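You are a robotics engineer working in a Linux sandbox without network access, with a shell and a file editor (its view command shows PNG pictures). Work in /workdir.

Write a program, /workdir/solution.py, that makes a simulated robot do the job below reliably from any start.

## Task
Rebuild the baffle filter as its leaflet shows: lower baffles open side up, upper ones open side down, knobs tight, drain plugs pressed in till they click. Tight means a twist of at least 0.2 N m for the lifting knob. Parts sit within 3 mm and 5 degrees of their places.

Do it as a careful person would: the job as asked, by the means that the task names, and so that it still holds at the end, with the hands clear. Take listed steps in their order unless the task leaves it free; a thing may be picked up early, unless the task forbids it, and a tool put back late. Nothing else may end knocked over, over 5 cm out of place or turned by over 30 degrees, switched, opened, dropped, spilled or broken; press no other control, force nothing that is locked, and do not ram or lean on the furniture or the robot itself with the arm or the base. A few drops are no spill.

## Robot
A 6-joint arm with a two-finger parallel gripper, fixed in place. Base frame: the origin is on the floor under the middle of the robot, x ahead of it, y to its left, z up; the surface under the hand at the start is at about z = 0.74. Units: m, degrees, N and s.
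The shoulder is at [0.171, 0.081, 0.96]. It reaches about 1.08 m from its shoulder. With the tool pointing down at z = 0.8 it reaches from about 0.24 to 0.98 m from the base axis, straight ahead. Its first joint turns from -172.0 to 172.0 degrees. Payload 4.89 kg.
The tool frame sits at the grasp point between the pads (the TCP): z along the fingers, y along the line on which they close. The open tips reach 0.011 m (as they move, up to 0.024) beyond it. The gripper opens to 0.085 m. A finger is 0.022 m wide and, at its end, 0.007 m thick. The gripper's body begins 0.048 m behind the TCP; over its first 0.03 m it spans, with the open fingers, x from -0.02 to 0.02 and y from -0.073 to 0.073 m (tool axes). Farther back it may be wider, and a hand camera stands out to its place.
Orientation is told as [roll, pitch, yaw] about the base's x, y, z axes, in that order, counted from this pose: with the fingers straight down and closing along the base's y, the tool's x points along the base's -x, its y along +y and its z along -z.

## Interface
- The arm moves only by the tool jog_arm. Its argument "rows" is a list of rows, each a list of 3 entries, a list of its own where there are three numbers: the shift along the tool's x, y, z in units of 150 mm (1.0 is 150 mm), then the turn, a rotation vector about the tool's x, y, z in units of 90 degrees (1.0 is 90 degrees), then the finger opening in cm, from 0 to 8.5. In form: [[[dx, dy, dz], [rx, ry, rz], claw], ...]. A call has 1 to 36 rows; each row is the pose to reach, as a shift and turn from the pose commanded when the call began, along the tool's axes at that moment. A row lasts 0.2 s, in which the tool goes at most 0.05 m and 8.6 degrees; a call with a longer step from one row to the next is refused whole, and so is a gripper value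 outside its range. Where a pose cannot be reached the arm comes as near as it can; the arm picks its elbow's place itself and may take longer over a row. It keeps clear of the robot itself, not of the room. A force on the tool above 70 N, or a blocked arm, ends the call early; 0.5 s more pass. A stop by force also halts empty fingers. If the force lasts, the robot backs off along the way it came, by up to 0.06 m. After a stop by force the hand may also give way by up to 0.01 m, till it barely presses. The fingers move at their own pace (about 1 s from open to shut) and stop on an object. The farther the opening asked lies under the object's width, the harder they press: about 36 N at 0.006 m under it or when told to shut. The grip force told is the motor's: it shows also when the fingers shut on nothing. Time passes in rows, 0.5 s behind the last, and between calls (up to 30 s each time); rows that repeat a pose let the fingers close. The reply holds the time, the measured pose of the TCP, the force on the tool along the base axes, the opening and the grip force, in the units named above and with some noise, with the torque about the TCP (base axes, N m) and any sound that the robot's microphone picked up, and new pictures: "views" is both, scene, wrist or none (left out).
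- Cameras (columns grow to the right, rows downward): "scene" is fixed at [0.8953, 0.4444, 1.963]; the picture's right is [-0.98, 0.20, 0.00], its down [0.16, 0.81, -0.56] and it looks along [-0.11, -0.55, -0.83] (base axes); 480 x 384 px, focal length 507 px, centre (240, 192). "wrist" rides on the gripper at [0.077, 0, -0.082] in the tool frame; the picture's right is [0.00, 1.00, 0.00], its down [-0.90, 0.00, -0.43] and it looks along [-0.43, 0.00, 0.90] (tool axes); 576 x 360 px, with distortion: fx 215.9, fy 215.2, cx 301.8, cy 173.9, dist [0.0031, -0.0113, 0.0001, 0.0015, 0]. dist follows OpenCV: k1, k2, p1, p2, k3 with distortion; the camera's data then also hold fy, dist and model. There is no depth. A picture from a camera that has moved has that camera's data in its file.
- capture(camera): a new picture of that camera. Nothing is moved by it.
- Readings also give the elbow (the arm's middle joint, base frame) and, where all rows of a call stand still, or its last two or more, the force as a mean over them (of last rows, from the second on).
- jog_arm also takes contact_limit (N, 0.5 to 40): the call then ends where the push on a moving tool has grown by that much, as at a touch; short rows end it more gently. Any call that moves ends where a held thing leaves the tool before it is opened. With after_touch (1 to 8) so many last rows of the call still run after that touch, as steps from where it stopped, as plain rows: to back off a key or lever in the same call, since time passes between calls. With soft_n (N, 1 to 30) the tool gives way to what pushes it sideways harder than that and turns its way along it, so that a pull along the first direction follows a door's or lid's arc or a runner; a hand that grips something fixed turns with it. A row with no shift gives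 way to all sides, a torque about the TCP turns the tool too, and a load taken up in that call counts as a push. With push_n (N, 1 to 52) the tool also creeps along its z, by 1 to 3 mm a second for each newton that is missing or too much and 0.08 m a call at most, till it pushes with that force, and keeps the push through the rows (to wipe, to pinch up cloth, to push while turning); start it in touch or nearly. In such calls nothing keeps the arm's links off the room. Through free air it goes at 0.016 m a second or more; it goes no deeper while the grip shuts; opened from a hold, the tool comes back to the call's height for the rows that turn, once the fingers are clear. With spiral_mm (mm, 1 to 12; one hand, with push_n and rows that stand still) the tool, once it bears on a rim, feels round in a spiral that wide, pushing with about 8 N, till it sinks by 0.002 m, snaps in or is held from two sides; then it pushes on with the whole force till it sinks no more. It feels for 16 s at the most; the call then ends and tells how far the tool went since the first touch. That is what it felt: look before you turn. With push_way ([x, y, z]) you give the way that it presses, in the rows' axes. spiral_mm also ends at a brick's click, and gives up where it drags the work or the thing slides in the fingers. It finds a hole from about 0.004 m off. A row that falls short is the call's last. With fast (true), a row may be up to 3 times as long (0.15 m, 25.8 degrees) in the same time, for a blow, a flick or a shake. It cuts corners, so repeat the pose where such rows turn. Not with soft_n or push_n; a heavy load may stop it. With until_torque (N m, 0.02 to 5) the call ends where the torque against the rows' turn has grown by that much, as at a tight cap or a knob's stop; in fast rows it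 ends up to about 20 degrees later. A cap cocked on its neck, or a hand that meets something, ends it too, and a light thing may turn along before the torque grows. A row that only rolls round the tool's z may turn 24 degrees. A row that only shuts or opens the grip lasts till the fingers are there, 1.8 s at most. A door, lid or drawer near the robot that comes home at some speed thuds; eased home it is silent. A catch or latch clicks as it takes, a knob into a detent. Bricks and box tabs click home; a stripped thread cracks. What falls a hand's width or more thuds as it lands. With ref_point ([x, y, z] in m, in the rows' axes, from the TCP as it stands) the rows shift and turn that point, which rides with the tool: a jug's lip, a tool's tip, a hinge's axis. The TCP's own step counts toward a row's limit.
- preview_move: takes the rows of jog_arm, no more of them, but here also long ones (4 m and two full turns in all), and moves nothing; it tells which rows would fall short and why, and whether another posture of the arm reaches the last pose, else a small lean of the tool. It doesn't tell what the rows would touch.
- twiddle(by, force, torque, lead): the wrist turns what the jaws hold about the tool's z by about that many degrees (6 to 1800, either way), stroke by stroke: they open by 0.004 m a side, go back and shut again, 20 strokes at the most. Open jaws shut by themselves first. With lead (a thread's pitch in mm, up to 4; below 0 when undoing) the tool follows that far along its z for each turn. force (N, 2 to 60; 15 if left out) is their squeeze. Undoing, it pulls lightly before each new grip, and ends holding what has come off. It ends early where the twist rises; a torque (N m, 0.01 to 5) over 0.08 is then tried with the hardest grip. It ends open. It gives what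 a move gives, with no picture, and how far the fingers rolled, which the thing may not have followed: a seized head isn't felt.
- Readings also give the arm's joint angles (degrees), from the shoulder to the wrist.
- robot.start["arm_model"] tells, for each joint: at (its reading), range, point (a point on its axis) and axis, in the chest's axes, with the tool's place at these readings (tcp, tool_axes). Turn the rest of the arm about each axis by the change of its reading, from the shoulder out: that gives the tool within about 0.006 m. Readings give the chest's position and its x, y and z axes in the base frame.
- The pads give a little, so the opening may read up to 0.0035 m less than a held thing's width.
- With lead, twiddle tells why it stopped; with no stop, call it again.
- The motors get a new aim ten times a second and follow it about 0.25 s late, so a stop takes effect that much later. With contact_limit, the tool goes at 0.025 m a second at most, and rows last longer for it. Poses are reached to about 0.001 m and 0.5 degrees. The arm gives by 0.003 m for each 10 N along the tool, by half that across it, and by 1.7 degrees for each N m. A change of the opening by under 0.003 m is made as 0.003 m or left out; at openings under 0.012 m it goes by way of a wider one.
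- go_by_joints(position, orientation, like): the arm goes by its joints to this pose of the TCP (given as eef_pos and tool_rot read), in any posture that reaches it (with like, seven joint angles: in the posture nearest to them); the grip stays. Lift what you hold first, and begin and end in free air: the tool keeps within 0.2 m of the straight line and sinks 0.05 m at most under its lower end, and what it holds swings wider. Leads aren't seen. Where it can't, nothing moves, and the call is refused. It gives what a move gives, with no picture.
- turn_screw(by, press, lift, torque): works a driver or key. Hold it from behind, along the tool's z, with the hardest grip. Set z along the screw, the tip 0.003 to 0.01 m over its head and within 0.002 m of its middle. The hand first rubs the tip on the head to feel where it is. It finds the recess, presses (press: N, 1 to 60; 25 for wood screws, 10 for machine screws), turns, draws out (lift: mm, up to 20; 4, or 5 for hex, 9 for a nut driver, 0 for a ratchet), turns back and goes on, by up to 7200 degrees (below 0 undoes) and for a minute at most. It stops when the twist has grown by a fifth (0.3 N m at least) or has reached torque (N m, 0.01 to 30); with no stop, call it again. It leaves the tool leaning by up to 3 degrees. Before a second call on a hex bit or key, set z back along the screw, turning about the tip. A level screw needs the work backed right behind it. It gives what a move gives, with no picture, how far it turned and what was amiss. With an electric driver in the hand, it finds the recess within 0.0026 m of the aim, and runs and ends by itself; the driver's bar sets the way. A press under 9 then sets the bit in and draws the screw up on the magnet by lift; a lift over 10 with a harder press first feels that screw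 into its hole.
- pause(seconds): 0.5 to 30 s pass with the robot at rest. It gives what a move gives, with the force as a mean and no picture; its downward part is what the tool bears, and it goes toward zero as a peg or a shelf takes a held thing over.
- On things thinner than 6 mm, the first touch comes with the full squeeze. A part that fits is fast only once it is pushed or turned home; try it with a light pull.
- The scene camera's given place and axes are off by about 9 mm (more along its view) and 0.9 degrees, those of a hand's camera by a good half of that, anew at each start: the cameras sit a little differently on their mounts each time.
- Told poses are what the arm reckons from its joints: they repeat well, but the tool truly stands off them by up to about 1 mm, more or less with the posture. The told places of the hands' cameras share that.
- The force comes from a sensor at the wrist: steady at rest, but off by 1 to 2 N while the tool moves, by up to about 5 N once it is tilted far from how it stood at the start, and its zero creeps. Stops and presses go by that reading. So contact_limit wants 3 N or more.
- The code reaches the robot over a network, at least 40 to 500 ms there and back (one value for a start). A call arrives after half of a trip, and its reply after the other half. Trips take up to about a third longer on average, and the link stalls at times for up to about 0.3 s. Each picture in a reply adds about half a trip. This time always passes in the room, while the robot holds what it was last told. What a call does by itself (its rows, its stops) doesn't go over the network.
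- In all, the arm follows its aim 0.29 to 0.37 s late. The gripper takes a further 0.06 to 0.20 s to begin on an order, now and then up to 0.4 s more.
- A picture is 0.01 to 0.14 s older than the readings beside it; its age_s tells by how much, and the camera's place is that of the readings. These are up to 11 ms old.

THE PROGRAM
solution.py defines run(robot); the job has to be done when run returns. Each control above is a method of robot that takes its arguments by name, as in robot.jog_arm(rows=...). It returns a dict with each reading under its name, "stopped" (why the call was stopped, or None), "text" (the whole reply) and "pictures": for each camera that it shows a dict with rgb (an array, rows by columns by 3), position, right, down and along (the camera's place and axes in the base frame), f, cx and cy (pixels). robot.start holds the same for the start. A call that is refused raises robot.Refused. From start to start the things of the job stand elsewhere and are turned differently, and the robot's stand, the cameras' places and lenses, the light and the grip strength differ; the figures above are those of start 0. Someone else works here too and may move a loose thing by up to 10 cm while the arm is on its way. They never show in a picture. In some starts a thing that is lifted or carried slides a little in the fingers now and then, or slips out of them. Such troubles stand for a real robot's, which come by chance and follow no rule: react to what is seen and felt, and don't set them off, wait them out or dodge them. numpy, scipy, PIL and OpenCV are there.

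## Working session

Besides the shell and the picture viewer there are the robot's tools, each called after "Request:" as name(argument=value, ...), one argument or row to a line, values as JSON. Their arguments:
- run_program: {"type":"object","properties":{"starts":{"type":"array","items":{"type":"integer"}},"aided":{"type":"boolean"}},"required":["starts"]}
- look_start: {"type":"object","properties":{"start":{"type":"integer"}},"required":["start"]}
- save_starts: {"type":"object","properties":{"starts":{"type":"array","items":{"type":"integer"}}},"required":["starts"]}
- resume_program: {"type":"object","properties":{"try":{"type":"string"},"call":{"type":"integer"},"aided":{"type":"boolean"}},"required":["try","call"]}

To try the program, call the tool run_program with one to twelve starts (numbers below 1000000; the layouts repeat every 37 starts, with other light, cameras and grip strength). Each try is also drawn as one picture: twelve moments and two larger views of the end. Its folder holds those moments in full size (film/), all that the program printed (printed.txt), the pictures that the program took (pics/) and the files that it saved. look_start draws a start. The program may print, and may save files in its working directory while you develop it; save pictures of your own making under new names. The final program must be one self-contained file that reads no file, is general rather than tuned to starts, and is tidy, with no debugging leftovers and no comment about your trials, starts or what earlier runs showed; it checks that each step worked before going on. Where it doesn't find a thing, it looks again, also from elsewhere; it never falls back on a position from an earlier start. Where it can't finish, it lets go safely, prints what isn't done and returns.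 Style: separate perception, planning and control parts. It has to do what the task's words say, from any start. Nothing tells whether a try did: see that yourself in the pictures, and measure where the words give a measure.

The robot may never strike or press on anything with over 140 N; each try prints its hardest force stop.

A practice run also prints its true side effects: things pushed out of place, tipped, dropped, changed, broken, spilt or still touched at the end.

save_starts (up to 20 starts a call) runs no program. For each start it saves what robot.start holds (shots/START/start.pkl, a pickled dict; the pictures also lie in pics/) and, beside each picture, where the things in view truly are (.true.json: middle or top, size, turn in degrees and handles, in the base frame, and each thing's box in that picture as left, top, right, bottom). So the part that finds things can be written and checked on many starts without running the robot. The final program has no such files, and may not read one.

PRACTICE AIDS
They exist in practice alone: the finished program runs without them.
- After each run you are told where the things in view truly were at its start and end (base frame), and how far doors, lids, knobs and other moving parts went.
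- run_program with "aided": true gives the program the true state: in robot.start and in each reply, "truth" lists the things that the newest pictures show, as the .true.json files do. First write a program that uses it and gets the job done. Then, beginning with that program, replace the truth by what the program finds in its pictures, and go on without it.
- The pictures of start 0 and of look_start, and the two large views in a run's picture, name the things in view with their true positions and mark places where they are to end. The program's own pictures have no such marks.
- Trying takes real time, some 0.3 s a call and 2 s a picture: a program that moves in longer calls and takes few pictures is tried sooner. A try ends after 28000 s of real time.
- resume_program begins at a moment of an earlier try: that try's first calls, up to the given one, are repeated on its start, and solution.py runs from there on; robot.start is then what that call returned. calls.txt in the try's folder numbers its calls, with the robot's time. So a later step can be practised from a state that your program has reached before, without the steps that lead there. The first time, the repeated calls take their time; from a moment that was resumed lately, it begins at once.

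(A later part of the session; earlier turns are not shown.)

Request:
run_program(
  starts=[263,259,268,269,271,272,274,275,276,278,279,280],
)

```text
start 263: the program ran to its end; ended at 710 s after 254 calls; force stops 0; side effects: none; picture: runs/030_start263/film.png
truly, at the start (base frame, m): baffle middle [0.764, -0.064, 0.757], turned -45.0 degrees; baffle middle [0.806, -0.106, 0.757], turned -45.0 degrees; baffle middle [0.911, -0.093, 0.757], turned 137.0 degrees; baffle middle [0.904, -0.18, 0.757], turned -48.0 degrees; baffle middle [0.933, -0.233, 0.757], turned -45.0 degrees; baffle middle [1.091, -0.193, 0.757], turned -19.0 degrees; baffle middle [0.339, -0.488, 0.757], turned 135.0 degrees; baffle middle [0.382, -0.53, 0.757], turned 135.0 degrees; baffle middle [0.424, -0.573, 0.757], turned 135.0 degrees; baffle middle [0.467, -0.615, 0.757], turned 135.0 degrees; baffle middle [0.509, -0.658, 0.757], turned 135.0 degrees; keeper bar middle [0.717, -0.441, 0.755], turned -135.0 degrees; keeper bar middle [0.761, -0.485, 0.755], turned 45.0 degrees; lifting knob middle [0.603, -0.646, 0.763], turned -135.0 degrees; lifting knob middle [0.349, -0.674, 0.763], turned -171.0 degrees; drain plug middle [0.465, -0.811, 0.758], turned 110.0 degrees
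truly, at the end (base frame, m): baffle middle [0.53, -0.416, 0.763], turned 45.0 degrees; baffle middle [0.563, -0.384, 0.763], turned -135.0 degrees; baffle middle [0.596, -0.352, 0.763], turned 45.0 degrees; baffle middle [0.628, -0.319, 0.763], turned -135.0 degrees; baffle middle [0.66, -0.287, 0.763], turned -135.0 degrees; baffle middle [0.693, -0.254, 0.763], turned 45.0 degrees; baffle middle [0.547, -0.4, 0.771], turned -135.0 degrees; baffle middle [0.579, -0.368, 0.771], turned -135.0 degrees; baffle middle [0.612, -0.336, 0.771], turned -135.0 degrees; baffle middle [0.644, -0.303, 0.771], turned -135.0 degrees; baffle middle [0.677, -0.27, 0.771], turned -135.0 degrees; keeper bar middle [0.551, -0.274, 0.783], turned -135.0 degrees; keeper bar middle [0.673, -0.396, 0.783], turned 45.0 degrees; lifting knob middle [0.678, -0.402, 0.802], turned -142.0 degrees; lifting knob middle [0.545, -0.269, 0.802], turned -170.0 degrees; drain plug middle [0.507, -0.439, 0.774], turned 151.0 degrees
lower baffle 6: the baffle is not seen in its seat
The filter is rebuilt.

start 259: the program ran to its end; ended at 688 s after 250 calls; force stops 0; side effects: none; picture: runs/030_start259/film.png
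truly, at the start (base frame, m): baffle middle [0.875, -0.009, 0.757], turned 143.0 degrees; baffle middle [0.851, -0.121, 0.757], turned 130.0 degrees; baffle middle [0.923, -0.139, 0.757], turned 128.0 degrees; baffle middle [0.962, -0.191, 0.757], turned -45.0 degrees; baffle middle [1.004, -0.233, 0.757], turned -45.0 degrees; baffle middle [1.095, -0.264, 0.757], turned -24.0 degrees; baffle middle [0.41, -0.488, 0.757], turned 135.0 degrees; baffle middle [0.453, -0.53, 0.757], turned 135.0 degrees; baffle middle [0.495, -0.573, 0.757], turned 135.0 degrees; baffle middle [0.537, -0.615, 0.757], turned 135.0 degrees; baffle middle [0.58, -0.658, 0.757], turned 135.0 degrees; keeper bar middle [0.788, -0.441, 0.755], turned -135.0 degrees; keeper bar middle [0.832, -0.485, 0.755], turned 45.0 degrees; lifting knob middle [0.674, -0.646, 0.763], turned -135.0 degrees; lifting knob middle [0.637, -0.682, 0.763], turned -135.0 degrees; drain plug middle [0.434, -0.713, 0.758], turned 143.0 degrees
truly, at the end (base frame, m): baffle middle [0.633, -0.384, 0.763], turned 45.0 degrees; baffle middle [0.6, -0.417, 0.763], turned -135.0 degrees; baffle middle [0.665, -0.352, 0.763], turned 45.0 degrees; baffle middle [0.697, -0.319, 0.763], turned -135.0 degrees; baffle middle [0.729, -0.286, 0.763], turned -135.0 degrees; baffle middle [0.763, -0.254, 0.763], turned 45.0 degrees; baffle middle [0.616, -0.401, 0.771], turned -135.0 degrees; baffle middle [0.649, -0.368, 0.771], turned -135.0 degrees; baffle middle [0.681, -0.336, 0.771], turned -135.0 degrees; baffle middle [0.714, -0.303, 0.771], turned -135.0 degrees; baffle middle [0.746, -0.271, 0.771], turned -135.0 degrees; keeper bar middle [0.62, -0.274, 0.783], turned -135.0 degrees; keeper bar middle [0.743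, -0.396, 0.783], turned 45.0 degrees; lifting knob middle [0.614, -0.269, 0.802], turned -141.0 degrees; lifting knob middle [0.748, -0.401, 0.802], turned -145.0 degrees; drain plug middle [0.577, -0.44, 0.774], turned -159.0 degrees
keeper bar 2: the keeper bar is not as it was seen
keeper bar 2: the keeper bar is not as it was seen
keeper bar 2: the keeper bar is not as it was seen
keeper bar 2: the keeper bar is not as it was seen
keeper bar 2: the keeper bar is not as it was seen
keeper bar 2: the keeper bar is not as it was seen
keeper bar 2: the keeper bar is not as it was seen
The filter is rebuilt.

start 268: the program ran to its end; ended at 654 s after 236 calls; force stops 0; side effects: none; picture: runs/030_start268/film.png
truly, at the start (base frame, m): baffle middle [0.764, -0.064, 0.757], turned -45.0 degrees; baffle middle [0.806, -0.106, 0.757], turned -45.0 degrees; baffle middle [0.849, -0.148, 0.757], turned -45.0 degrees; baffle middle [0.891, -0.191, 0.757], turned -45.0 degrees; baffle middle [0.933, -0.233, 0.757], turned -45.0 degrees; baffle middle [0.976, -0.276, 0.757], turned -45.0 degrees; baffle middle [0.339, -0.488, 0.757], turned 135.0 degrees; baffle middle [0.382, -0.53, 0.757], turned 135.0 degrees; baffle middle [0.424, -0.573, 0.757], turned 135.0 degrees; baffle middle [0.467, -0.615, 0.757], turned 135.0 degrees; baffle middle [0.509, -0.658, 0.757], turned 135.0 degrees; keeper bar middle [0.717, -0.441, 0.755], turned -135.0 degrees; keeper bar middle [0.761, -0.485, 0.755], turned 45.0 degrees; lifting knob middle [0.626, -0.576, 0.763], turned 5.0 degrees; lifting knob middle [0.525, -0.782, 0.753], turned -85.0 degrees; drain plug middle [0.372, -0.678, 0.758], turned 69.0 degrees
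truly, at the end (base frame, m): baffle middle [0.529, -0.417, 0.763], turned 45.0 degrees; baffle middle [0.561, -0.384, 0.763], turned -135.0 degrees; baffle middle [0.593, -0.351, 0.763], turned -135.0 degrees; baffle middle [0.626, -0.319, 0.763], turned -135.0 degrees; baffle middle [0.659, -0.286, 0.763], turned -135.0 degrees; baffle middle [0.691, -0.254, 0.763], turned -135.0 degrees; baffle middle [0.546, -0.401, 0.771], turned -134.0 degrees; baffle middle [0.578, -0.368, 0.771], turned -135.0 degrees; baffle middle [0.61, -0.335, 0.771], turned -135.0 degrees; baffle middle [0.643, -0.302, 0.771], turned -135.0 degrees; baffle middle [0.674, -0.269, 0.771], turned -135.0 degrees; keeper bar middle [0.549, -0.275, 0.783], turned -135.0 degrees; keeper bar middle [0.672, -0.395, 0.783], turned 46.0 degrees; lifting knob middle [0.543, -0.269, 0.802], turned -18.0 degrees; lifting knob middle [0.677, -0.401, 0.802], turned -97.0 degrees; drain plug middle [0.713, -0.23, 0.774], turned 109.0 degrees
The filter is rebuilt.

start 269: the program ran to its end; ended at 682 s after 241 calls; force stops 0; side effects: none; picture: runs/030_start269/film.png
truly, at the start (base frame, m): baffle middle [0.507, 0.392, 0.757], turned 156.0 degrees; baffle middle [0.595, 0.345, 0.757], turned 0.0 degrees; baffle middle [0.655, 0.345, 0.757], turned 0.0 degrees; baffle middle [0.715, 0.345, 0.757], turned 0.0 degrees; baffle middle [0.775, 0.345, 0.757], turned 0.0 degrees; baffle middle [0.873, 0.413, 0.756], turned 29.0 degrees; baffle middle [0.535, -0.255, 0.757], turned -180.0 degrees; baffle middle [0.595, -0.255, 0.757], turned -180.0 degrees; baffle middle [0.655, -0.255, 0.757], turned -180.0 degrees; baffle middle [0.715, -0.255, 0.757], turned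 -180.0 degrees; baffle middle [0.775, -0.255, 0.757], turned -180.0 degrees; keeper bar middle [0.769, 0.045, 0.755], turned -90.0 degrees; keeper bar middle [0.831, 0.045, 0.755], turned 90.0 degrees; lifting knob middle [0.832, -0.119, 0.763], turned 178.0 degrees; lifting knob middle [0.609, -0.375, 0.763], turned -78.0 degrees; drain plug middle [0.84, -0.388, 0.758], turned 43.0 degrees
truly, at the end (base frame, m): baffle middle [0.619, -0.069, 0.763], turned 90.0 degrees; baffle middle [0.619, -0.024, 0.763], turned -90.0 degrees; baffle middle [0.62, 0.023, 0.763], turned -90.0 degrees; baffle middle [0.62, 0.068, 0.763], turned -90.0 degrees; baffle middle [0.62, 0.114, 0.763], turned -90.0 degrees; baffle middle [0.62, 0.161, 0.763], turned 90.0 degrees; baffle middle [0.62, -0.047, 0.771], turned -90.0 degrees; baffle middle [0.619, 0.0, 0.771], turned -90.0 degrees; baffle middle [0.62, 0.045, 0.771], turned -90.0 degrees; baffle middle [0.62, 0.091, 0.771], turned -90.0 degrees; baffle middle [0.62, 0.137, 0.771], turned -90.0 degrees; keeper bar middle [0.533, 0.045, 0.783], turned -90.0 degrees; keeper bar middle [0.705, 0.046, 0.783], turned 90.0 degrees; lifting knob middle [0.713, 0.045, 0.802], turned 161.0 degrees; lifting knob middle [0.525, 0.045, 0.802], turned -68.0 degrees; drain plug middle [0.619, -0.102, 0.774], turned 74.0 degrees
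lower baffle 3: the jaws missed the baffle
lower baffle 3: the baffle is not as it was seen
The filter is rebuilt.

start 271: the program ran to its end; ended at 1576 s after 399 calls; force stops 0; side effects: none; picture: runs/030_start271/film.png
truly, at the start (base frame, m): baffle middle [0.728, -0.17, 0.757], turned -45.0 degrees; baffle middle [0.771, -0.212, 0.757], turned -45.0 degrees; baffle middle [0.813, -0.255, 0.757], turned -45.0 degrees; baffle middle [0.856, -0.297, 0.757], turned -45.0 degrees; baffle middle [0.911, -0.319, 0.757], turned -46.0 degrees; baffle middle [0.94, -0.382, 0.757], turned -45.0 degrees; baffle middle [0.304, -0.594, 0.757], turned 135.0 degrees; baffle middle [0.346, -0.636, 0.757], turned 135.0 degrees; baffle middle [0.389, -0.679, 0.757], turned 135.0 degrees; baffle middle [0.431, -0.721, 0.757], turned 135.0 degrees; baffle middle [0.474, -0.764, 0.757], turned 135.0 degrees; keeper bar middle [0.681, -0.547, 0.755], turned -135.0 degrees; keeper bar middle [0.726, -0.591, 0.755], turned 45.0 degrees; lifting knob middle [0.568, -0.752, 0.763], turned -135.0 degrees; lifting knob middle [0.334, -0.807, 0.763], turned 76.0 degrees; drain plug middle [0.465, -0.884, 0.758], turned -15.0 degrees
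truly, at the end (base frame, m): baffle middle [0.495, -0.523, 0.763], turned -135.0 degrees; baffle middle [0.527, -0.49, 0.763], turned -135.0 degrees; baffle middle [0.56, -0.458, 0.763], turned 45.0 degrees; baffle middle [0.592, -0.425, 0.763], turned -135.0 degrees; baffle middle [0.625, -0.393, 0.763], turned -135.0 degrees; baffle middle [0.657, -0.36, 0.763], turned -135.0 degrees; baffle middle [0.511, -0.507, 0.771], turned -135.0 degrees; baffle middle [0.544, -0.474, 0.771], turned -135.0 degrees; baffle middle [0.576, -0.442, 0.771], turned -135.0 degrees; baffle middle [0.608, -0.409, 0.771], turned -135.0 degrees; baffle middle [0.641, -0.377, 0.771], turned -135.0 degrees; keeper bar middle [0.515, -0.381, 0.783], turned -135.0 degrees; keeper bar middle [0.637, -0.502, 0.783], turned 45.0 degrees; lifting knob middle [0.509, -0.375, 0.802], turned -157.0 degrees; lifting knob middle [0.642, -0.508, 0.802], turned 77.0 degrees; drain plug middle [0.471, -0.546, 0.774], turned 1.0 degrees
lower baffle 2: stopped in row 8: the held thing left the tool; the commanded pose is now the measured one
knob 2: no knob is found that the hand can take
knob 2: no knob is found that the hand can take
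knob 2: no knob is found that the hand can take
knob 2: no knob is found that the hand can take
knob 2: no knob is found that the hand can take
knob 2: no knob is found that the hand can take
knob 2: no knob is found that the hand can take
The filter is rebuilt.

start 272: the program ran to its end; ended at 619 s after 235 calls; force stops 0; side effects: none; picture: runs/030_start272/film.png
truly, at the start (base frame, m): baffle middle [0.764, -0.134, 0.757], turned -45.0 degrees; baffle middle [0.806, -0.177, 0.757], turned -45.0 degrees; baffle middle [0.849, -0.219, 0.757], turned -45.0 degrees; baffle middle [0.891, -0.262, 0.757], turned -45.0 degrees; baffle middle [0.933, -0.304, 0.757], turned -45.0 degrees; baffle middle [0.976, -0.346, 0.757], turned -45.0 degrees; baffle middle [0.339, -0.559, 0.757], turned 135.0 degrees; baffle middle [0.382, -0.601, 0.757], turned 135.0 degrees; baffle middle [0.424, -0.643, 0.757], turned 135.0 degrees; baffle middle [0.467, -0.686, 0.757], turned 135.0 degrees; baffle middle [0.509, -0.728, 0.757], turned 135.0 degrees; keeper bar middle [0.717, -0.512, 0.755], turned -135.0 degrees; keeper bar middle [0.761, -0.556, 0.755], turned 45.0 degrees; lifting knob middle [0.608, -0.643, 0.763], turned -125.0 degrees; lifting knob middle [0.437, -0.829, 0.763], turned -162.0 degrees; drain plug middle [0.502, -0.565, 0.758], turned 43.0 degrees
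truly, at the end (base frame, m): baffle middle [0.529, -0.487, 0.763], turned -135.0 degrees; baffle middle [0.562, -0.455, 0.763], turned 45.0 degrees; baffle middle [0.595, -0.423, 0.763], turned -135.0 degrees; baffle middle [0.628, -0.39, 0.763], turned -135.0 degrees; baffle middle [0.66, -0.357, 0.763], turned -135.0 degrees; baffle middle [0.692, -0.324, 0.763], turned -135.0 degrees; baffle middle [0.547, -0.471, 0.771], turned -135.0 degrees; baffle middle [0.579, -0.439, 0.771], turned -135.0 degrees; baffle middle [0.611, -0.407, 0.771], turned -135.0 degrees; baffle middle [0.644, -0.374, 0.771], turned -135.0 degrees; baffle middle [0.677, -0.341, 0.771], turned -135.0 degrees; keeper bar middle [0.55, -0.345, 0.783], turned -135.0 degrees; keeper bar middle [0.672, -0.468, 0.783], turned 45.0 degrees; lifting knob middle [0.545, -0.34, 0.802], turned -134.0 degrees; lifting knob middle [0.677, -0.473, 0.802], turned -161.0 degrees; drain plug middle [0.715, -0.302, 0.774], turned 116.0 degrees
lower baffle 5: the jaws missed the baffle
lower baffle 5: the baffle is not as it was seen
The filter is rebuilt.

start 274: the program ran to its end; ended at 638 s after 236 calls; force stops 0; side effects: none; picture: runs/030_start274/film.png
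truly, at the start (base frame, m): baffle middle [0.49, 0.391, 0.755], turned 48.0 degrees; baffle middle [0.595, 0.395, 0.757], turned 0.0 degrees; baffle middle [0.655, 0.445, 0.757], turned -168.0 degrees; baffle middle [0.715, 0.395, 0.757], turned 0.0 degrees; baffle middle [0.775, 0.395, 0.757], turned 0.0 degrees; baffle middle [0.835, 0.395, 0.757], turned 0.0 degrees; baffle middle [0.535, -0.205, 0.757], turned -180.0 degrees; baffle middle [0.595, -0.205, 0.757], turned -180.0 degrees; baffle middle [0.655, -0.205, 0.757], turned -180.0 degrees; baffle middle [0.715, -0.205, 0.757], turned -180.0 degrees; baffle middle [0.775, -0.205, 0.757], turned -180.0 degrees; keeper bar middle [0.769, 0.095, 0.755], turned -90.0 degrees; keeper bar middle [0.831, 0.095, 0.755], turned 90.0 degrees; lifting knob middle [0.8, -0.082, 0.763], turned 42.0 degrees; lifting knob middle [0.86, -0.341, 0.763], turned -165.0 degrees; drain plug middle [0.872, -0.23, 0.752], turned 2.0 degrees
truly, at the end (base frame, m): baffle middle [0.619, -0.02, 0.763], turned 90.0 degrees; baffle middle [0.619, 0.025, 0.763], turned -90.0 degrees; baffle middle [0.619, 0.072, 0.763], turned 90.0 degrees; baffle middle [0.619, 0.118, 0.763], turned -90.0 degrees; baffle middle [0.62, 0.164, 0.763], turned -90.0 degrees; baffle middle [0.619, 0.211, 0.763], turned -90.0 degrees; baffle middle [0.619, 0.003, 0.771], turned -90.0 degrees; baffle middle [0.62, 0.049, 0.771], turned -90.0 degrees; baffle middle [0.619, 0.095, 0.771], turned -90.0 degrees; baffle middle [0.619, 0.14, 0.771], turned -90.0 degrees; baffle middle [0.62, 0.187, 0.771], turned -90.0 degrees; keeper bar middle [0.533, 0.095, 0.783], turned -90.0 degrees; keeper bar middle [0.705, 0.095, 0.783], turned 90.0 degrees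; lifting knob middle [0.525, 0.095, 0.802], turned 35.0 degrees; lifting knob middle [0.713, 0.095, 0.802], turned -136.0 degrees; drain plug middle [0.619, 0.242, 0.774], turned -135.0 degrees
knob 2: stopped in row 8: the held thing left the tool; the commanded pose is now the measured one
The filter is rebuilt.

start 275: the program ran to its end; ended at 724 s after 256 calls; force stops 0; side effects: none; picture: runs/030_start275/film.png
truly, at the start (base frame, m): baffle middle [0.667, -0.172, 0.756], turned -2.0 degrees; baffle middle [0.771, -0.212, 0.757], turned -45.0 degrees; baffle middle [0.813, -0.255, 0.757], turned -45.0 degrees; baffle middle [0.856, -0.297, 0.757], turned -45.0 degrees; baffle middle [0.898, -0.339, 0.757], turned -45.0 degrees; baffle middle [0.94, -0.382, 0.757], turned -45.0 degrees; baffle middle [0.304, -0.594, 0.757], turned 135.0 degrees; baffle middle [0.346, -0.636, 0.757], turned 135.0 degrees; baffle middle [0.389, -0.679, 0.757], turned 135.0 degrees; baffle middle [0.431, -0.721, 0.757], turned 135.0 degrees; baffle middle [0.474, -0.764, 0.757], turned 135.0 degrees; keeper bar middle [0.681, -0.547, 0.755], turned -135.0 degrees; keeper bar middle [0.726, -0.591, 0.755], turned 45.0 degrees; lifting knob middle [0.586, -0.735, 0.763], turned -44.0 degrees; lifting knob middle [0.565, -0.812, 0.753], turned 35.0 degrees; drain plug middle [0.463, -0.602, 0.758], turned -135.0 degrees
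truly, at the end (base frame, m): baffle middle [0.494, -0.522, 0.763], turned 45.0 degrees; baffle middle [0.527, -0.49, 0.763], turned -135.0 degrees; baffle middle [0.56, -0.458, 0.763], turned -135.0 degrees; baffle middle [0.592, -0.425, 0.763], turned -135.0 degrees; baffle middle [0.625, -0.392, 0.763], turned -135.0 degrees; baffle middle [0.656, -0.36, 0.763], turned -135.0 degrees; baffle middle [0.511, -0.507, 0.771], turned -135.0 degrees; baffle middle [0.543, -0.474, 0.771], turned -135.0 degrees; baffle middle [0.576, -0.442, 0.771], turned -135.0 degrees; baffle middle [0.608, -0.409, 0.771], turned -135.0 degrees; baffle middle [0.641, -0.377, 0.771], turned -135.0 degrees; keeper bar middle [0.515, -0.381, 0.783], turned -135.0 degrees; keeper bar middle [0.637, -0.503, 0.783], turned 45.0 degrees; lifting knob middle [0.509, -0.375, 0.802], turned -53.0 degrees; lifting knob middle [0.642, -0.508, 0.802], turned -4.0 degrees; drain plug middle [0.68, -0.337, 0.774], turned -166.0 degrees
lower baffle 4: stopped in row 4: the held thing left the tool; the commanded pose is now the measured one
The filter is rebuilt.

start 276: the program ran to its end; ended at 707 s after 249 calls; force stops 0; side effects: none; picture: runs/030_start276/film.png
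truly, at the start (base frame, m): baffle middle [0.678, -0.108, 0.757], turned -54.0 degrees; baffle middle [0.718, -0.186, 0.757], turned 120.0 degrees; baffle middle [0.778, -0.219, 0.757], turned -45.0 degrees; baffle middle [0.82, -0.262, 0.757], turned -45.0 degrees; baffle middle [0.863, -0.304, 0.757], turned -45.0 degrees; baffle middle [0.905, -0.346, 0.757], turned -45.0 degrees; baffle middle [0.269, -0.559, 0.757], turned 135.0 degrees; baffle middle [0.311, -0.601, 0.757], turned 135.0 degrees; baffle middle [0.354, -0.643, 0.757], turned 135.0 degrees; baffle middle [0.396, -0.686, 0.757], turned 135.0 degrees; baffle middle [0.438, -0.728, 0.757], turned 135.0 degrees; keeper bar middle [0.646, -0.512, 0.755], turned -135.0 degrees; keeper bar middle [0.69, -0.556, 0.755], turned 45.0 degrees; lifting knob middle [0.532, -0.716, 0.763], turned -135.0 degrees; lifting knob middle [0.465, -0.892, 0.753], turned 74.0 degrees; drain plug middle [0.365, -0.495, 0.758], turned 111.0 degrees
truly, at the end (base frame, m): baffle middle [0.458, -0.482, 0.763], turned -132.0 degrees; baffle middle [0.489, -0.448, 0.763], turned 48.0 degrees; baffle middle [0.519, -0.413, 0.763], turned 48.0 degrees; baffle middle [0.549, -0.379, 0.763], turned -132.0 degrees; baffle middle [0.58, -0.344, 0.763], turned -131.0 degrees; baffle middle [0.61, -0.309, 0.763], turned -131.0 degrees; baffle middle [0.473, -0.464, 0.771], turned -131.0 degrees; baffle middle [0.504, -0.43, 0.771], turned -131.0 degrees; baffle middle [0.534, -0.396, 0.771], turned -132.0 degrees; baffle middle [0.565, -0.361, 0.771], turned -131.0 degrees; baffle middle [0.595, -0.327, 0.771], turned -132.0 degrees; keeper bar middle [0.469, -0.339, 0.783], turned -132.0 degrees; keeper bar middle [0.599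, -0.453, 0.783], turned 48.0 degrees; lifting knob middle [0.463, -0.334, 0.802], turned -159.0 degrees; lifting knob middle [0.604, -0.458, 0.802], turned 178.0 degrees; drain plug middle [0.631, -0.285, 0.774], turned 148.0 degrees
lower baffle 4: the jaws missed the baffle
lower baffle 4: the baffle is not as it was seen
drain plug 1: the drain plug is not seen in its seat
The filter is rebuilt.

start 278: the program ran to its end; ended at 814 s after 254 calls; force stops 0; side effects: none; picture: runs/030_start278/film.png
truly, at the start (base frame, m): baffle middle [0.764, -0.134, 0.757], turned -45.0 degrees; baffle middle [0.806, -0.177, 0.757], turned -45.0 degrees; baffle middle [0.849, -0.219, 0.757], turned -45.0 degrees; baffle middle [0.891, -0.262, 0.757], turned -45.0 degrees; baffle middle [0.933, -0.304, 0.757], turned -45.0 degrees; baffle middle [0.976, -0.346, 0.757], turned -45.0 degrees; baffle middle [0.339, -0.559, 0.757], turned 135.0 degrees; baffle middle [0.382, -0.601, 0.757], turned 135.0 degrees; baffle middle [0.424, -0.643, 0.757], turned 135.0 degrees; baffle middle [0.467, -0.686, 0.757], turned 135.0 degrees; baffle middle [0.509, -0.728, 0.757], turned 135.0 degrees; keeper bar middle [0.717, -0.512, 0.755], turned -135.0 degrees; keeper bar middle [0.761, -0.556, 0.755], turned 45.0 degrees; lifting knob middle [0.621, -0.668, 0.763], turned -66.0 degrees; lifting knob middle [0.358, -0.752, 0.763], turned -93.0 degrees; drain plug middle [0.465, -0.835, 0.758], turned -72.0 degrees
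truly, at the end (base frame, m): baffle middle [0.531, -0.488, 0.763], turned -135.0 degrees; baffle middle [0.562, -0.455, 0.763], turned -135.0 degrees; baffle middle [0.595, -0.423, 0.763], turned -135.0 degrees; baffle middle [0.628, -0.39, 0.763], turned -135.0 degrees; baffle middle [0.66, -0.358, 0.763], turned -135.0 degrees; baffle middle [0.692, -0.325, 0.763], turned -135.0 degrees; baffle middle [0.546, -0.472, 0.771], turned -135.0 degrees; baffle middle [0.578, -0.439, 0.771], turned -135.0 degrees; baffle middle [0.612, -0.407, 0.771], turned -135.0 degrees; baffle middle [0.644, -0.374, 0.771], turned -135.0 degrees; baffle middle [0.676, -0.342, 0.771], turned -135.0 degrees; keeper bar middle [0.55, -0.345, 0.783], turned -135.0 degrees; keeper bar middle [0.672, -0.467, 0.783], turned 45.0 degrees; lifting knob middle [0.678, -0.473, 0.802], turned -84.0 degrees; lifting knob middle [0.545, -0.34, 0.802], turned -97.0 degrees; drain plug middle [0.715, -0.302, 0.774], turned 90.0 degrees
drain plug 2: the fingers met something beside the drain plug
drain plug 2: the fingers met something beside the drain plug
drain plug 2: the fingers met something beside the drain plug
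The filter is rebuilt.

start 279: the program ran to its end; ended at 661 s after 246 calls; force stops 0; side effects: none; picture: runs/030_start279/film.png
truly, at the start (base frame, m): baffle middle [0.542, 0.534, 0.757], turned -173.0 degrees; baffle middle [0.595, 0.445, 0.757], turned 0.0 degrees; baffle middle [0.655, 0.445, 0.757], turned 0.0 degrees; baffle middle [0.715, 0.445, 0.757], turned 0.0 degrees; baffle middle [0.775, 0.445, 0.757], turned 0.0 degrees; baffle middle [0.835, 0.445, 0.757], turned 0.0 degrees; baffle middle [0.535, -0.155, 0.757], turned -180.0 degrees; baffle middle [0.595, -0.155, 0.757], turned -180.0 degrees; baffle middle [0.655, -0.155, 0.757], turned -180.0 degrees; baffle middle [0.715, -0.155, 0.757], turned -180.0 degrees; baffle middle [0.775, -0.155, 0.757], turned -180.0 degrees; keeper bar middle [0.769, 0.145, 0.755], turned -90.0 degrees; keeper bar middle [0.831, 0.145, 0.755], turned 90.0 degrees; lifting knob middle [0.794, -0.022, 0.763], turned 140.0 degrees; lifting knob middle [0.623, -0.274, 0.763], turned -21.0 degrees; drain plug middle [0.92, -0.213, 0.748], turned -34.0 degrees
truly, at the end (base frame, m): baffle middle [0.62, 0.076, 0.763], turned 90.0 degrees; baffle middle [0.619, 0.03, 0.763], turned -90.0 degrees; baffle middle [0.619, 0.122, 0.763], turned -90.0 degrees; baffle middle [0.619, 0.168, 0.763], turned -90.0 degrees; baffle middle [0.619, 0.214, 0.763], turned -90.0 degrees; baffle middle [0.62, 0.261, 0.763], turned -90.0 degrees; baffle middle [0.619, 0.054, 0.771], turned -90.0 degrees; baffle middle [0.619, 0.099, 0.771], turned -90.0 degrees; baffle middle [0.62, 0.145, 0.771], turned -90.0 degrees; baffle middle [0.619, 0.192, 0.771], turned -90.0 degrees; baffle middle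 [0.62, 0.238, 0.771], turned -90.0 degrees; keeper bar middle [0.533, 0.145, 0.783], turned -90.0 degrees; keeper bar middle [0.705, 0.146, 0.783], turned 90.0 degrees; lifting knob middle [0.713, 0.145, 0.802], turned 127.0 degrees; lifting knob middle [0.525, 0.145, 0.802], turned -11.0 degrees; drain plug middle [0.619, 0.293, 0.774], turned -136.0 degrees
lower baffle 6: the jaws missed the baffle
The filter is rebuilt.

start 280: the program ran to its end; ended at 736 s after 243 calls; force stops 0; side effects: none; picture: runs/030_start280/film.png
truly, at the start (base frame, m): baffle middle [0.799, -0.028, 0.757], turned -45.0 degrees; baffle middle [0.841, -0.071, 0.757], turned -45.0 degrees; baffle middle [0.884, -0.113, 0.757], turned -45.0 degrees; baffle middle [0.926, -0.156, 0.757], turned -45.0 degrees; baffle middle [0.969, -0.198, 0.757], turned -45.0 degrees; baffle middle [1.066, -0.226, 0.757], turned 138.0 degrees; baffle middle [0.375, -0.453, 0.757], turned 135.0 degrees; baffle middle [0.417, -0.495, 0.757], turned 135.0 degrees; baffle middle [0.46, -0.537, 0.757], turned 135.0 degrees; baffle middle [0.502, -0.58, 0.757], turned 135.0 degrees; baffle middle [0.544, -0.622, 0.757], turned 135.0 degrees; keeper bar middle [0.752, -0.406, 0.755], turned -135.0 degrees; keeper bar middle [0.796, -0.45, 0.755], turned 45.0 degrees; lifting knob middle [0.634, -0.518, 0.763], turned -81.0 degrees; lifting knob middle [0.413, -0.703, 0.753], turned 34.0 degrees; drain plug middle [0.499, -0.746, 0.758], turned 158.0 degrees
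truly, at the end (base frame, m): baffle middle [0.565, -0.381, 0.763], turned 45.0 degrees; baffle middle [0.598, -0.349, 0.763], turned -135.0 degrees; baffle middle [0.63, -0.317, 0.763], turned -135.0 degrees; baffle middle [0.663, -0.284, 0.763], turned -135.0 degrees; baffle middle [0.694, -0.251, 0.763], turned -135.0 degrees; baffle middle [0.728, -0.219, 0.763], turned -135.0 degrees; baffle middle [0.581, -0.365, 0.771], turned 45.0 degrees; baffle middle [0.614, -0.333, 0.771], turned -135.0 degrees; baffle middle [0.646, -0.301, 0.771], turned -135.0 degrees; baffle middle [0.679, -0.268, 0.771], turned -135.0 degrees; baffle middle [0.711, -0.235, 0.771], turned -135.0 degrees; keeper bar middle [0.585, -0.24, 0.783], turned -135.0 degrees; keeper bar middle [0.708, -0.36, 0.783], turned 45.0 degrees; lifting knob middle [0.58, -0.233, 0.802], turned -96.0 degrees; lifting knob middle [0.713, -0.366, 0.802], turned 39.0 degrees; drain plug middle [0.75, -0.195, 0.774], turned -180.0 degrees
The filter is rebuilt.
```

```bash
cd /workdir; grep -n -A40 "keeper bar 1" runs/030_start259/trace.txt | cut -c1-220 | head -60; echo ------; head -3 runs/030_start271/trace.txt | cut -c1-700; grep -n -A60 "approach knob 1" runs/030_start271/trace.txt | cut -c1-250 | head -80
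```

```text
103:98/277 approach keeper bar 1 keeper[787, -441, 755]/0 lean 0>0 w30+16 cost 1.3
104-99/282 feel False left -0.3,0.2,-0.9 F -0.1,-0.3,0
105-100/284 pick w 29.4 d -0.1,0,0.9 r 0,0,0
106-101/286 measure_held d 0.3,0,0.5 r 0,0.1,0 s0.63
107-101/286 frame True d -0.2,0.2,0 r 0,0,0 [0.73 0.73]
108-102/289 feel True left -0.1,-0.3,-2.0 F -0.6,-0.2,0.5
109-103/290 lower True 0.1,0.4,0
110-105/293 frame True d 0.1,-0.3,0 r 0,0,0 [0.73 0.73]
111-105/293 shows_seated True d 0,0.1,0.4 r -0.3,-0.1,-0.2 e0.86 c0.96
112-107/297 approach RAISED Setback the keeper bar is not as it was seen
113-109/303 frame True d -0.1,0,0 r 0,0,-0.1 [0.75 0.75]
114-109/303 frame True d 0,0,0 r 0,0,0 [0.75 0.75]
115-109/303 shows_seated False d 0.1,0,-3.1 r -0.5,1.1,0.4 e0.31 c0.01
116-109/303 inspect keeper[832, -485, 755]/0
117-110/307 approach RAISED Setback the keeper bar is not as it was seen
118-112/313 approach RAISED Setback the keeper bar is not as it was seen
119-114/317 approach RAISED Setback the keeper bar is not as it was seen
120-116/324 frame True d -0.2,0,0 r 0,0,0 [0.75 0.75]
121-116/324 frame True d 0,0,0 r 0,0,0 [0.75 0.75]
122-116/324 shows_seated False d 0.3,0.1,-2.6 r -0.5,1.2,0.7 e0.34 c0.01
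123-116/324 inspect keeper[831, -485, 755]/0
124-117/327 approach RAISED Setback the keeper bar is not as it was seen
125-119/334 frame True d 0,0,0 r 0,0,0 [0.74 0.74]
126-119/334 frame True d 0,0,0 r 0,0,0 [0.74 0.74]
127-119/334 shows_seated False d 0.2,-0.2,-2.4 r -1.2,0.9,0.5 e0.33 c0.01
128-119/334 inspect keeper[831, -485, 755]/0
129-120/337 approach RAISED Setback the keeper bar is not as it was seen
130-122/342 frame True d -0.2,-0.1,0 r 0,0,0 [0.74 0.74]
131-122/342 frame True d 0,0,0 r 0,0,0 [0.74 0.74]
132-122/342 shows_seated False d 0,0.1,-2.8 r -0.5,1.1,0.6 e0.32 c0.01
133-122/342 inspect keeper[831, -485, 755]/0
134-123/346 approach RAISED Setback the keeper bar is not as it was seen
135-125/352 frame True d 0.1,-0.1,0 r 0,0,0 [0.74 0.74]
136-125/352 frame True d 0,0,0 r 0,0,0 [0.74 0.74]
137-125/352 shows_seated False d 0.1,-0.1,-2.9 r -1.1,1.2,0.6 e0.36 c0.01
138-125/352 inspect keeper[831, -486, 755]/0
139-127/358 approach keeper bar 2 keeper[832, -486, 755]/0 lean 12>12 w30+16 cost 3.5
140-128/363 feel False left 0.1,-0.8,0.4 F -0.2,-0.4,-0.3
141-129/364 pick w 29.4 d -0.4,0,-0.5 r 0,0,0
142-130/366 measure_held d 0.3,0,0.2 r 0,-0.4,0 s0.62
143-130/366 frame True d 0.5,0.5,0 r 0,0,0.1 [0.81 0.81]
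------
9/31 survey keeper[726, -592, 755]/0 keeper[681, -547, 755]/0 knob[567, -753, 768]/0 baffle[772, -214, 757]/0 baffle[812, -254, 757]/0 baffle[857, -299, 757]/0 baffle[730, -172, 757]/0 baffle[911, -319, 757]/0 baffle[941, -383, 757]/0 baffle[389, -679, 757]/180 baffle[474, -765, 757]/180 baffle[431, -722, 757]/180 baffle[304, -595, 757]/180 baffle[346, -637, 757]/180 knob[335, -807, 768]/2 drain [425, -924, 752]/41 drain [465, -880, 758]/88 knob[329, -822, 763]/63 frame [575.8, -441.6, 750.0] 45.07 in bench [-65.5, 0.5, 0.0]
10/42 approach lower baffle 1 baffle[729, -171, 757]/0 lean 0>0 w30+16 cost 1.6
11/48 feel False left -0.2,0.4,-0.4 F 0,0,0.1
132:122/389 approach knob 1 knob[568, -752, 768]/0 lean 0>0 w27+16 cost 0.1
133-123/396 feel False left 0.1,-0.5,-0.2 F -0.5,0.1,0.1
134-125/400 feel False left -0.1,-0.5,0.5 F 0,-0.2,-0.4
135-125/400 pick w 26.5 d -0.3,0,0.2 r 0,0,0
136-126/403 measure_held d 0.8,0,0.6 r 0,-1.6,0 s0.53
137-126/403 frame True d -0.1,0.6,0 r 0,0,0 [0.56 0.56]
138-127/406 feel True left -0.4,-0.2,-5.0 F 0,0.2,0.7
139-129/412 press (9,) {} None  z 834.1
140-129/412 lower True 0.4,0.2,2.5
141-131/416 frame True d 0.1,-0.2,0 r 0,0,0 [0.67 0.67]
142-131/416 shows_seated True d 0,-0.1,1.1 r 0.1,0.4,0 e0.62 c0.97
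143-134/424 feel False left 0.3,0.2,0.3 F 0.1,-0.1,0.4
144-147/484 wind 34/165 stopped in row 12: the torque grew by th
145-164/506 tighten True -0.01* 0.00* 0.12 0.13 0.15 0.13 0.16 0.18 0.20 0.24 0.26 0.25 0.25 0.30 0.38
146-166/511 frame True d -0.2,-0.3,0 r 0,0,0 [0.68 0.68]
147-166/511 shows_seated True d 0.1,0,0.6 r -0.6,0.4,0 e0.59 c0.96
148-179/588 search knob[334, -807, 767]/3 drain [431, -943, 747]/90 drain [467, -880, 758]/88 knob[335, -807, 767]/2
149-195/677 search knob[334, -808, 768]/1 drain [431, -943, 747]/90 drain [466, -880, 758]/87 knob[334, -808, 768]/1
150-211/762 search knob[335, -807, 768]/1 drain [431, -943, 747]/90 drain [466, -880, 758]/87 knob[335, -807, 768]/1 baffle[631, 142, 747]/180 baffle[41, -448, 747]/180
151-221/823 jog the arm fell short
152-227/854 search knob[335, -807, 768]/4 drain [431, -943, 747]/90 drain [466, -880, 758]/87 knob[335, -807, 768]/4 baffle[41, -448, 747]/180
153-241/918 jog the arm fell short
154-247/947 search knob[335, -807, 767]/2 drain [431, -943, 747]/90 drain [466, -880, 758]/87 knob[335, -807, 767]/2 baffle[41, -448, 747]/180
155-253/978 jog the arm fell short
156-260/1004 jog the arm fell short
157-264/1030 search knob[334, -807, 768]/1 drain [431, -943, 747]/90 drain [466, -880, 758]/87 knob[334, -807, 768]/1 baffle[41, -448, 747]/180
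158-268/1061 jog the arm fell short
159-278/1098 jog the arm fell short
160-285/1128 search knob[335, -807, 768]/2 drain [431, -943, 747]/90 drain [466, -880, 758]/87 knob[335, -807, 768]/2 baffle[41, -448, 747]/180
161-289/1159 jog the arm fell short
162-296/1191 jog the arm fell short
163-302/1217 search drain [431, -943, 747]/90 drain [466, -880, 758]/87 knob[335, -807, 768]/2 baffle[41, -448, 747]/180
164-303/1222 approach knob 2 knob[335, -807, 769]/2 lean 0>2 w27+16 cost 0.2
165-304/1229 feel False left 0.2,0.1,-0.1 F 0.1,-0.8,1.0
166-305/1231 pick w 26.8 d -0.2,0,0.1 r 0,0,0
167-306/1235 measure_held d 0.2,0,0.1 r 0,-0.2,0 s0.43
168-306/1235 frame True d 0.2,0.3,0 r 0,0,0 [0.73 0.73]
169-307/1237 feel True left 0,-0.3,-3.9 F 0.1,-0.6,2.1
170-309/1244 press (9,) {} None  z 832.4
171-309/1244 lower True 0,0.3,1.4
172-311/1248 frame True d 0,-0.4,0 r 0,0,0 [0.7 0.7]
173-311/1248 shows_seated True d 0.2,0.1,0.6 r 0.3,0,0 e0.72 c0.18
174-313/1252 feel False left -0.1,-0.5,0.4 F -0.3,-0.4,1.2
175-326/1312 wind 24/165 stopped in row 12: the torque grew by th
176-340/1331 tighten True -0.01* -0.02* 0.16 0.13 0.16 0.09 0.21 0.14 0.20 0.21 0.30 0.40
177-342/1336 frame True d 0.1,-0.1,0 r 0,0,0.1 [0.68 0.68]
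178-342/1336 shows_seated True d -0.1,0.6,1.0 r 0.8,0.1,0 e0.68 c0.91
179-343/1342 approach drain plug 1 drain [431, -942, 748]/90 STAGE lean 33>0 w21+16 cost 7.6
180-344/1354 feel False left -0.2,0.7,-0.4 F 0.3,-0.8,1.9
181-345/1356 pick w 21.3 d 0.7,0,0 r 0,0,0
182-346/1358 measure_held d 0.2,0,0.1 r 0,-0.1,0 s0.77
183-347/1361 feel True left -0.1,0.5,-3.9 F -0.4,-0.8,1.9
184-354/1411 approach drain plug 1 drain [396, -745, 757]/90 lean 57>33 w16+16 cost 6.5
185-355/1415 feel False left 0.7,-0.1,0.3 F -0.4,-2.2,0.7
186-356/1417 pick w 14.8 d -0.1,0,-0.7 r 0,0,0
187-357/1421 measure_held d 0.3,0,0.2 r 0,0.6,0 s0.72
188-357/1421 frame True d 0,0.6,0 r 0,0,-0.1 [0.67 0.67]
189-358/1424 feel True left 0.3,0.1,-3.4 F 0.7,0.2,2.9
190-360/1430 press (9,) {} None  z 800.9
191-360/1430 lower True -0.2,-0.2,1.8
192-362/1435 frame True d 0.1,-0.4,0 r 0,0,0 [0.69 0.69]
```

```bash
cd /workdir; cat dv.py replay.py sh.py; cat ed.py
```

```text
from prog import *
import pickle,glob,time,json,sys
np.set_printoptions(precision=4,suppress=True,linewidth=200)
def load(f): return pickle.load(open(f,'rb'))
def canvas(view,s=2,g=0.7): return cv2.resize(((view.rgb[:,:,::-1]/255.)**g*255).astype('uint8'),None,fx=s,fy=s,interpolation=cv2.INTER_CUBIC)
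def draw(img,view,shape,pose,col=(0,255,0),r=1):
    s=img.shape[0]/view.rgb.shape[0]
    i=shape.visible(carry(inverse(pose),view.eye)); uv=view.project(carry(pose,shape.points[i]))
    for u in (uv+.5)*s-.5: cv2.circle(img,tuple(np.round(u).astype(int)),r,col,-1)
    return img
def outline(img,mask,col=(0,0,255)):
    m=cv2.resize(mask.astype('uint8'),img.shape[1::-1],interpolation=cv2.INTER_NEAREST); cs,_=cv2.findContours(m,cv2.RETR_LIST,cv2.CHAIN_APPROX_NONE); cv2.drawContours(img,cs,-1,col,1); return img
def sheet(ims,cols,out='v/a.png'):
    H=max(i.shape[0] for i in ims);W=max(i.shape[1] for i in ims)
    ims=[cv2.copyMakeBorder(i,0,H-i.shape[0],0,W-i.shape[1],cv2.BORDER_CONSTANT) for i in ims]
    while len(ims)%cols: ims.append(np.zeros_like(ims[0]))
    cv2.imwrite('/workdir/'+out,np.vstack([np.hstack(ims[i:i+cols]) for i in range(0,len(ims),cols)]))
def tool_of(r): return make_pose(r['eef_pos'],Rotation.from_euler('xyz',r['tool_rot'],degrees=True).as_matrix())@FINGERS_DOWN
def true_bench(s):
    T=json.load(open(f'/workdir/shots/{s%37}/pics/000_scene.true.json'))['things']
    up=[t for t in T if t['name']=='baffle' and t['tilt']==180]
    c=np.mean([t['centre'] for t in up],0); yaw=(up[0]['yaw']+270)%180-90
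    f=shift(*c)@spin('z',yaw)@shift(-0.036,0.3,-0.007)
    return f@shift(0.0657),f@spin('z',90),T
def log(d):
    f=open(glob.glob('/workdir/runs/'+d+'*/log.pkl')[0] if not d.endswith('.pkl') else d,'rb'); o=[]
    while True:
        try: o.append(pickle.load(f))
        except EOFError: return o
import os
def dataset(name):
    """calibrated views of a run: cam, bench, frame, views, truth"""
    L=log(name); s=int(name.split('start')[1]); cam=WristCamera(L[0][2]); bench,frame,T=true_bench(s)
    cf=f'/workdir/v/mount_{name}.npy'
    if not os.path.exists(cf):
        V=[cam.view(r) for n,k,r in L[:4]]; F=[find_frame(v,bench) for v in V]; ok=[i for i in range(4) if F[i] is not None]
        fr=cam.calibrate([V[i] for i in ok],[F[i] for i in ok]); np.save(cf,np.stack([cam.mount,fr]))
    cam.mount,fr=np.load(cf); cam.calibrated=True
    return cam,bench,fr,[cam.view(r) for n,k,r in L if r.get('pictures',{}).get('wrist')],T
SETS=['009_start0','009_start2']+[f'010_start{s}' for s in (40, 41, 43, 45, 48, 54, 59, 65, 66, 69)]
def crop(im,view,p,half=40):
    s=im.shape[0]/360; u=(view.project(np.array(p))+.5)*s
    return cv2.getRectSubPix(im,(int(2*half*s),int(2*half*s)),(float(u[0]),float(u[1])))
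NM={BAFFLE:'baffle',BAR:'keeper bar',KNOB:'lifting knob',PLUG:'drain plug'}
def true_stock(s,rng=None):
    bench,frame,T=true_bench(s); st=Stock(bench,frame); g=Terrain(bench,[st.frame])
    for t in T:
        kind=[k for k in NM if NM[k]==t['name']]
        if not kind: continue
        kind=kind[0]; c=np.array(t['centre'])
        if kind.round:
            yaw=t['yaw'] if rng is None else rng.uniform(0,360)
            p=make_pose(c)@spin('z',yaw)@spin('y',t['tilt'])@shift(z=.0045)
        else:
            p=make_pose(c)@spin('z',t['yaw']+(90 if kind is BAFFLE else 0))@spin('x',180*(t['tilt']>90))
            if 3<t['tilt']<90: p=settled(g,kind.shape,p)
        st.loose.append(Thing(kind.shape,p,kind))
    return st
KINDS={k.name:k for k in (BAFFLE,BAR,KNOB,PLUG)}
class Run:
    def __init__(s,name):
        s.name=name; s.L=log(name); s.S=load(glob.glob(f'/workdir/v/state_{name}*.pkl')[0]); s.cam=WristCamera(s.L[0][2]); s.cam.calibrated=True
        s.cam.mount=next(iter(s.S['views'].values()))['mount']
    def view(s,i): return s.cam.view(s.L[i][2])
    def stock(s,i):
        d=s.S['views'][i]; st=Stock(d['bench'],d['frame']); st.filled=[x for x in SEATS if x.name in d['filled']]
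        st.loose=[Thing(KINDS[k].shape,p,KINDS[k]) for k,p in d['loose']]; return st
def dd(a,b,axes=np.eye(3)):
    s=step_between(a,b); return f"d{np.round(s[:3]@axes*1000,1).tolist()} r{np.round(np.degrees(s[3:]@axes),1).tolist()}"
"""Replays a run's own solution.py on its log and dumps the state at each picture to v/state_<run>.pkl"""
import sys,os,pickle,glob,types,tempfile,numpy as np
def log(d):
    f=open(d+'/log.pkl','rb'); o=[]
    while True:
        try: o.append(pickle.load(f))
        except EOFError: return o
class End(BaseException): pass
def main(name):
    d=glob.glob('/workdir/runs/'+name+'*')[0]; L=log(d); os.chdir(tempfile.mkdtemp())
    M=types.ModuleType('sol'); sys.modules['sol']=M; exec(compile(open(d+'/solution.py').read(),'sol','exec'),M.__dict__)
    class R:
        Refused=type('Refused',(Exception,),{}); start=L[0][2]; n=0
        def __getattr__(s,a):
            def call(**k):
                R.n+=1
                if R.n>=len(L): raise End()
                if a=='jog_arm' and len(k['rows'])!=len(L[R.n][1]['rows']): print('diverged at',R.n); raise End()
                return L[R.n][2]
            return call
    out={'views':{},'held':[]}; S=[None]
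    v0=M.Scout.view
    def view(s):
        if s.stock: out['views'][R.n]=dict(mount=s.camera.mount,bench=s.stock.bench,frame=s.stock.frame.pose,filled=[x.name for x in s.stock.filled],loose=[(p.kind.name,p.pose) for p in s.stock.loose])
        return v0(s)
    M.Scout.view=view; m0=M.measure_held
    def mh(v,k,h): r=m0(v,k,h); out['held'].append((R.n,k.name,h,r[0],r[1])); return r
    M.measure_held=mh
    try: M.run(R())
    except End: pass
    pickle.dump(out,open(f'/workdir/v/state_{os.path.basename(d)}.pkl','wb')); print(name,R.n,len(L),len(out['views']))
for a in sys.argv[1:]: main(a)
from dv import *
def show(L,ids):
  for i in ids:
    n,k,r=L[i]; print(i,r['time_s'],{a:(len(b),np.round(np.array(b[-1][0])*150,1).tolist(),round(b[-1][1][2]*90),round(b[-1][2],2)) if a=='rows' else b for a,b in k.items()},'->',r['eef_pos'],r['joint angles'][-1],'w',r['gripper_width'],r['grip_force'],'F',r['force'],'T',r['torque'],r.get('heard'),(r['stopped'] or '')[:150])
if __name__=='__main__':
  A=log('014_start76'); show(A,range(27,33)); B=log('014_start82'); print(); show(B,[113,114,115,166,167,168,169,170,171,191,192,193,194,195,196,197])
  for i,(n,k,r) in enumerate(A):
    if 'left' in (r.get('stopped') or ''): show(A,[i-1,i])
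  ims=[]
  for L,ids in ((A,(27,30)),(B,(200,203,206,207))):
    for i in ids: ims.append(cv2.resize(canvas(WristCamera(L[0][2]).view(L[i][2]),1,0.6),None,fx=1.1,fy=1.1))
  sheet(ims,2)
def sub(f,a,b):
    f='/workdir/src/'+[x for x in __import__('os').listdir('/workdir/src') if x.startswith(f)][0]
    s=open(f).read(); assert s.count(a)==1,(f,a,s.count(a)); open(f,'w').write(s.replace(a,b))
```

```bash
cd /workdir; export OMP_NUM_THREADS=1 OPENBLAS_NUM_THREADS=1; nproc; (python3 replay.py 030_start259 & python3 replay.py 030_start271 & python3 replay.py 030_start278 & python3 replay.py 030_start276 & python3 replay.py 030_start263 & wait)
```

```text
1
lower baffle 4: the jaws missed the baffle
lower baffle 4: the baffle is not as it was seen
drain plug 1: the drain plug is not seen in its seat
The filter is rebuilt.
030_start276 249 250 72
keeper bar 2: the keeper bar is not as it was seen
keeper bar 2: the keeper bar is not as it was seen
keeper bar 2: the keeper bar is not as it was seen
keeper bar 2: the keeper bar is not as it was seen
keeper bar 2: the keeper bar is not as it was seen
keeper bar 2: the keeper bar is not as it was seen
keeper bar 2: the keeper bar is not as it was seen
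The filter is rebuilt.
030_start259 250 251 75
drain plug 2: the fingers met something beside the drain plug
drain plug 2: the fingers met something beside the drain plug
drain plug 2: the fingers met something beside the drain plug
The filter is rebuilt.
030_start278 254 255 78
lower baffle 6: the baffle is not seen in its seat
The filter is rebuilt.
030_start263 254 255 79
Still running in the background as job /tmp/bash_jobs.1000/ffe81c42b940 (pid 2943).
```

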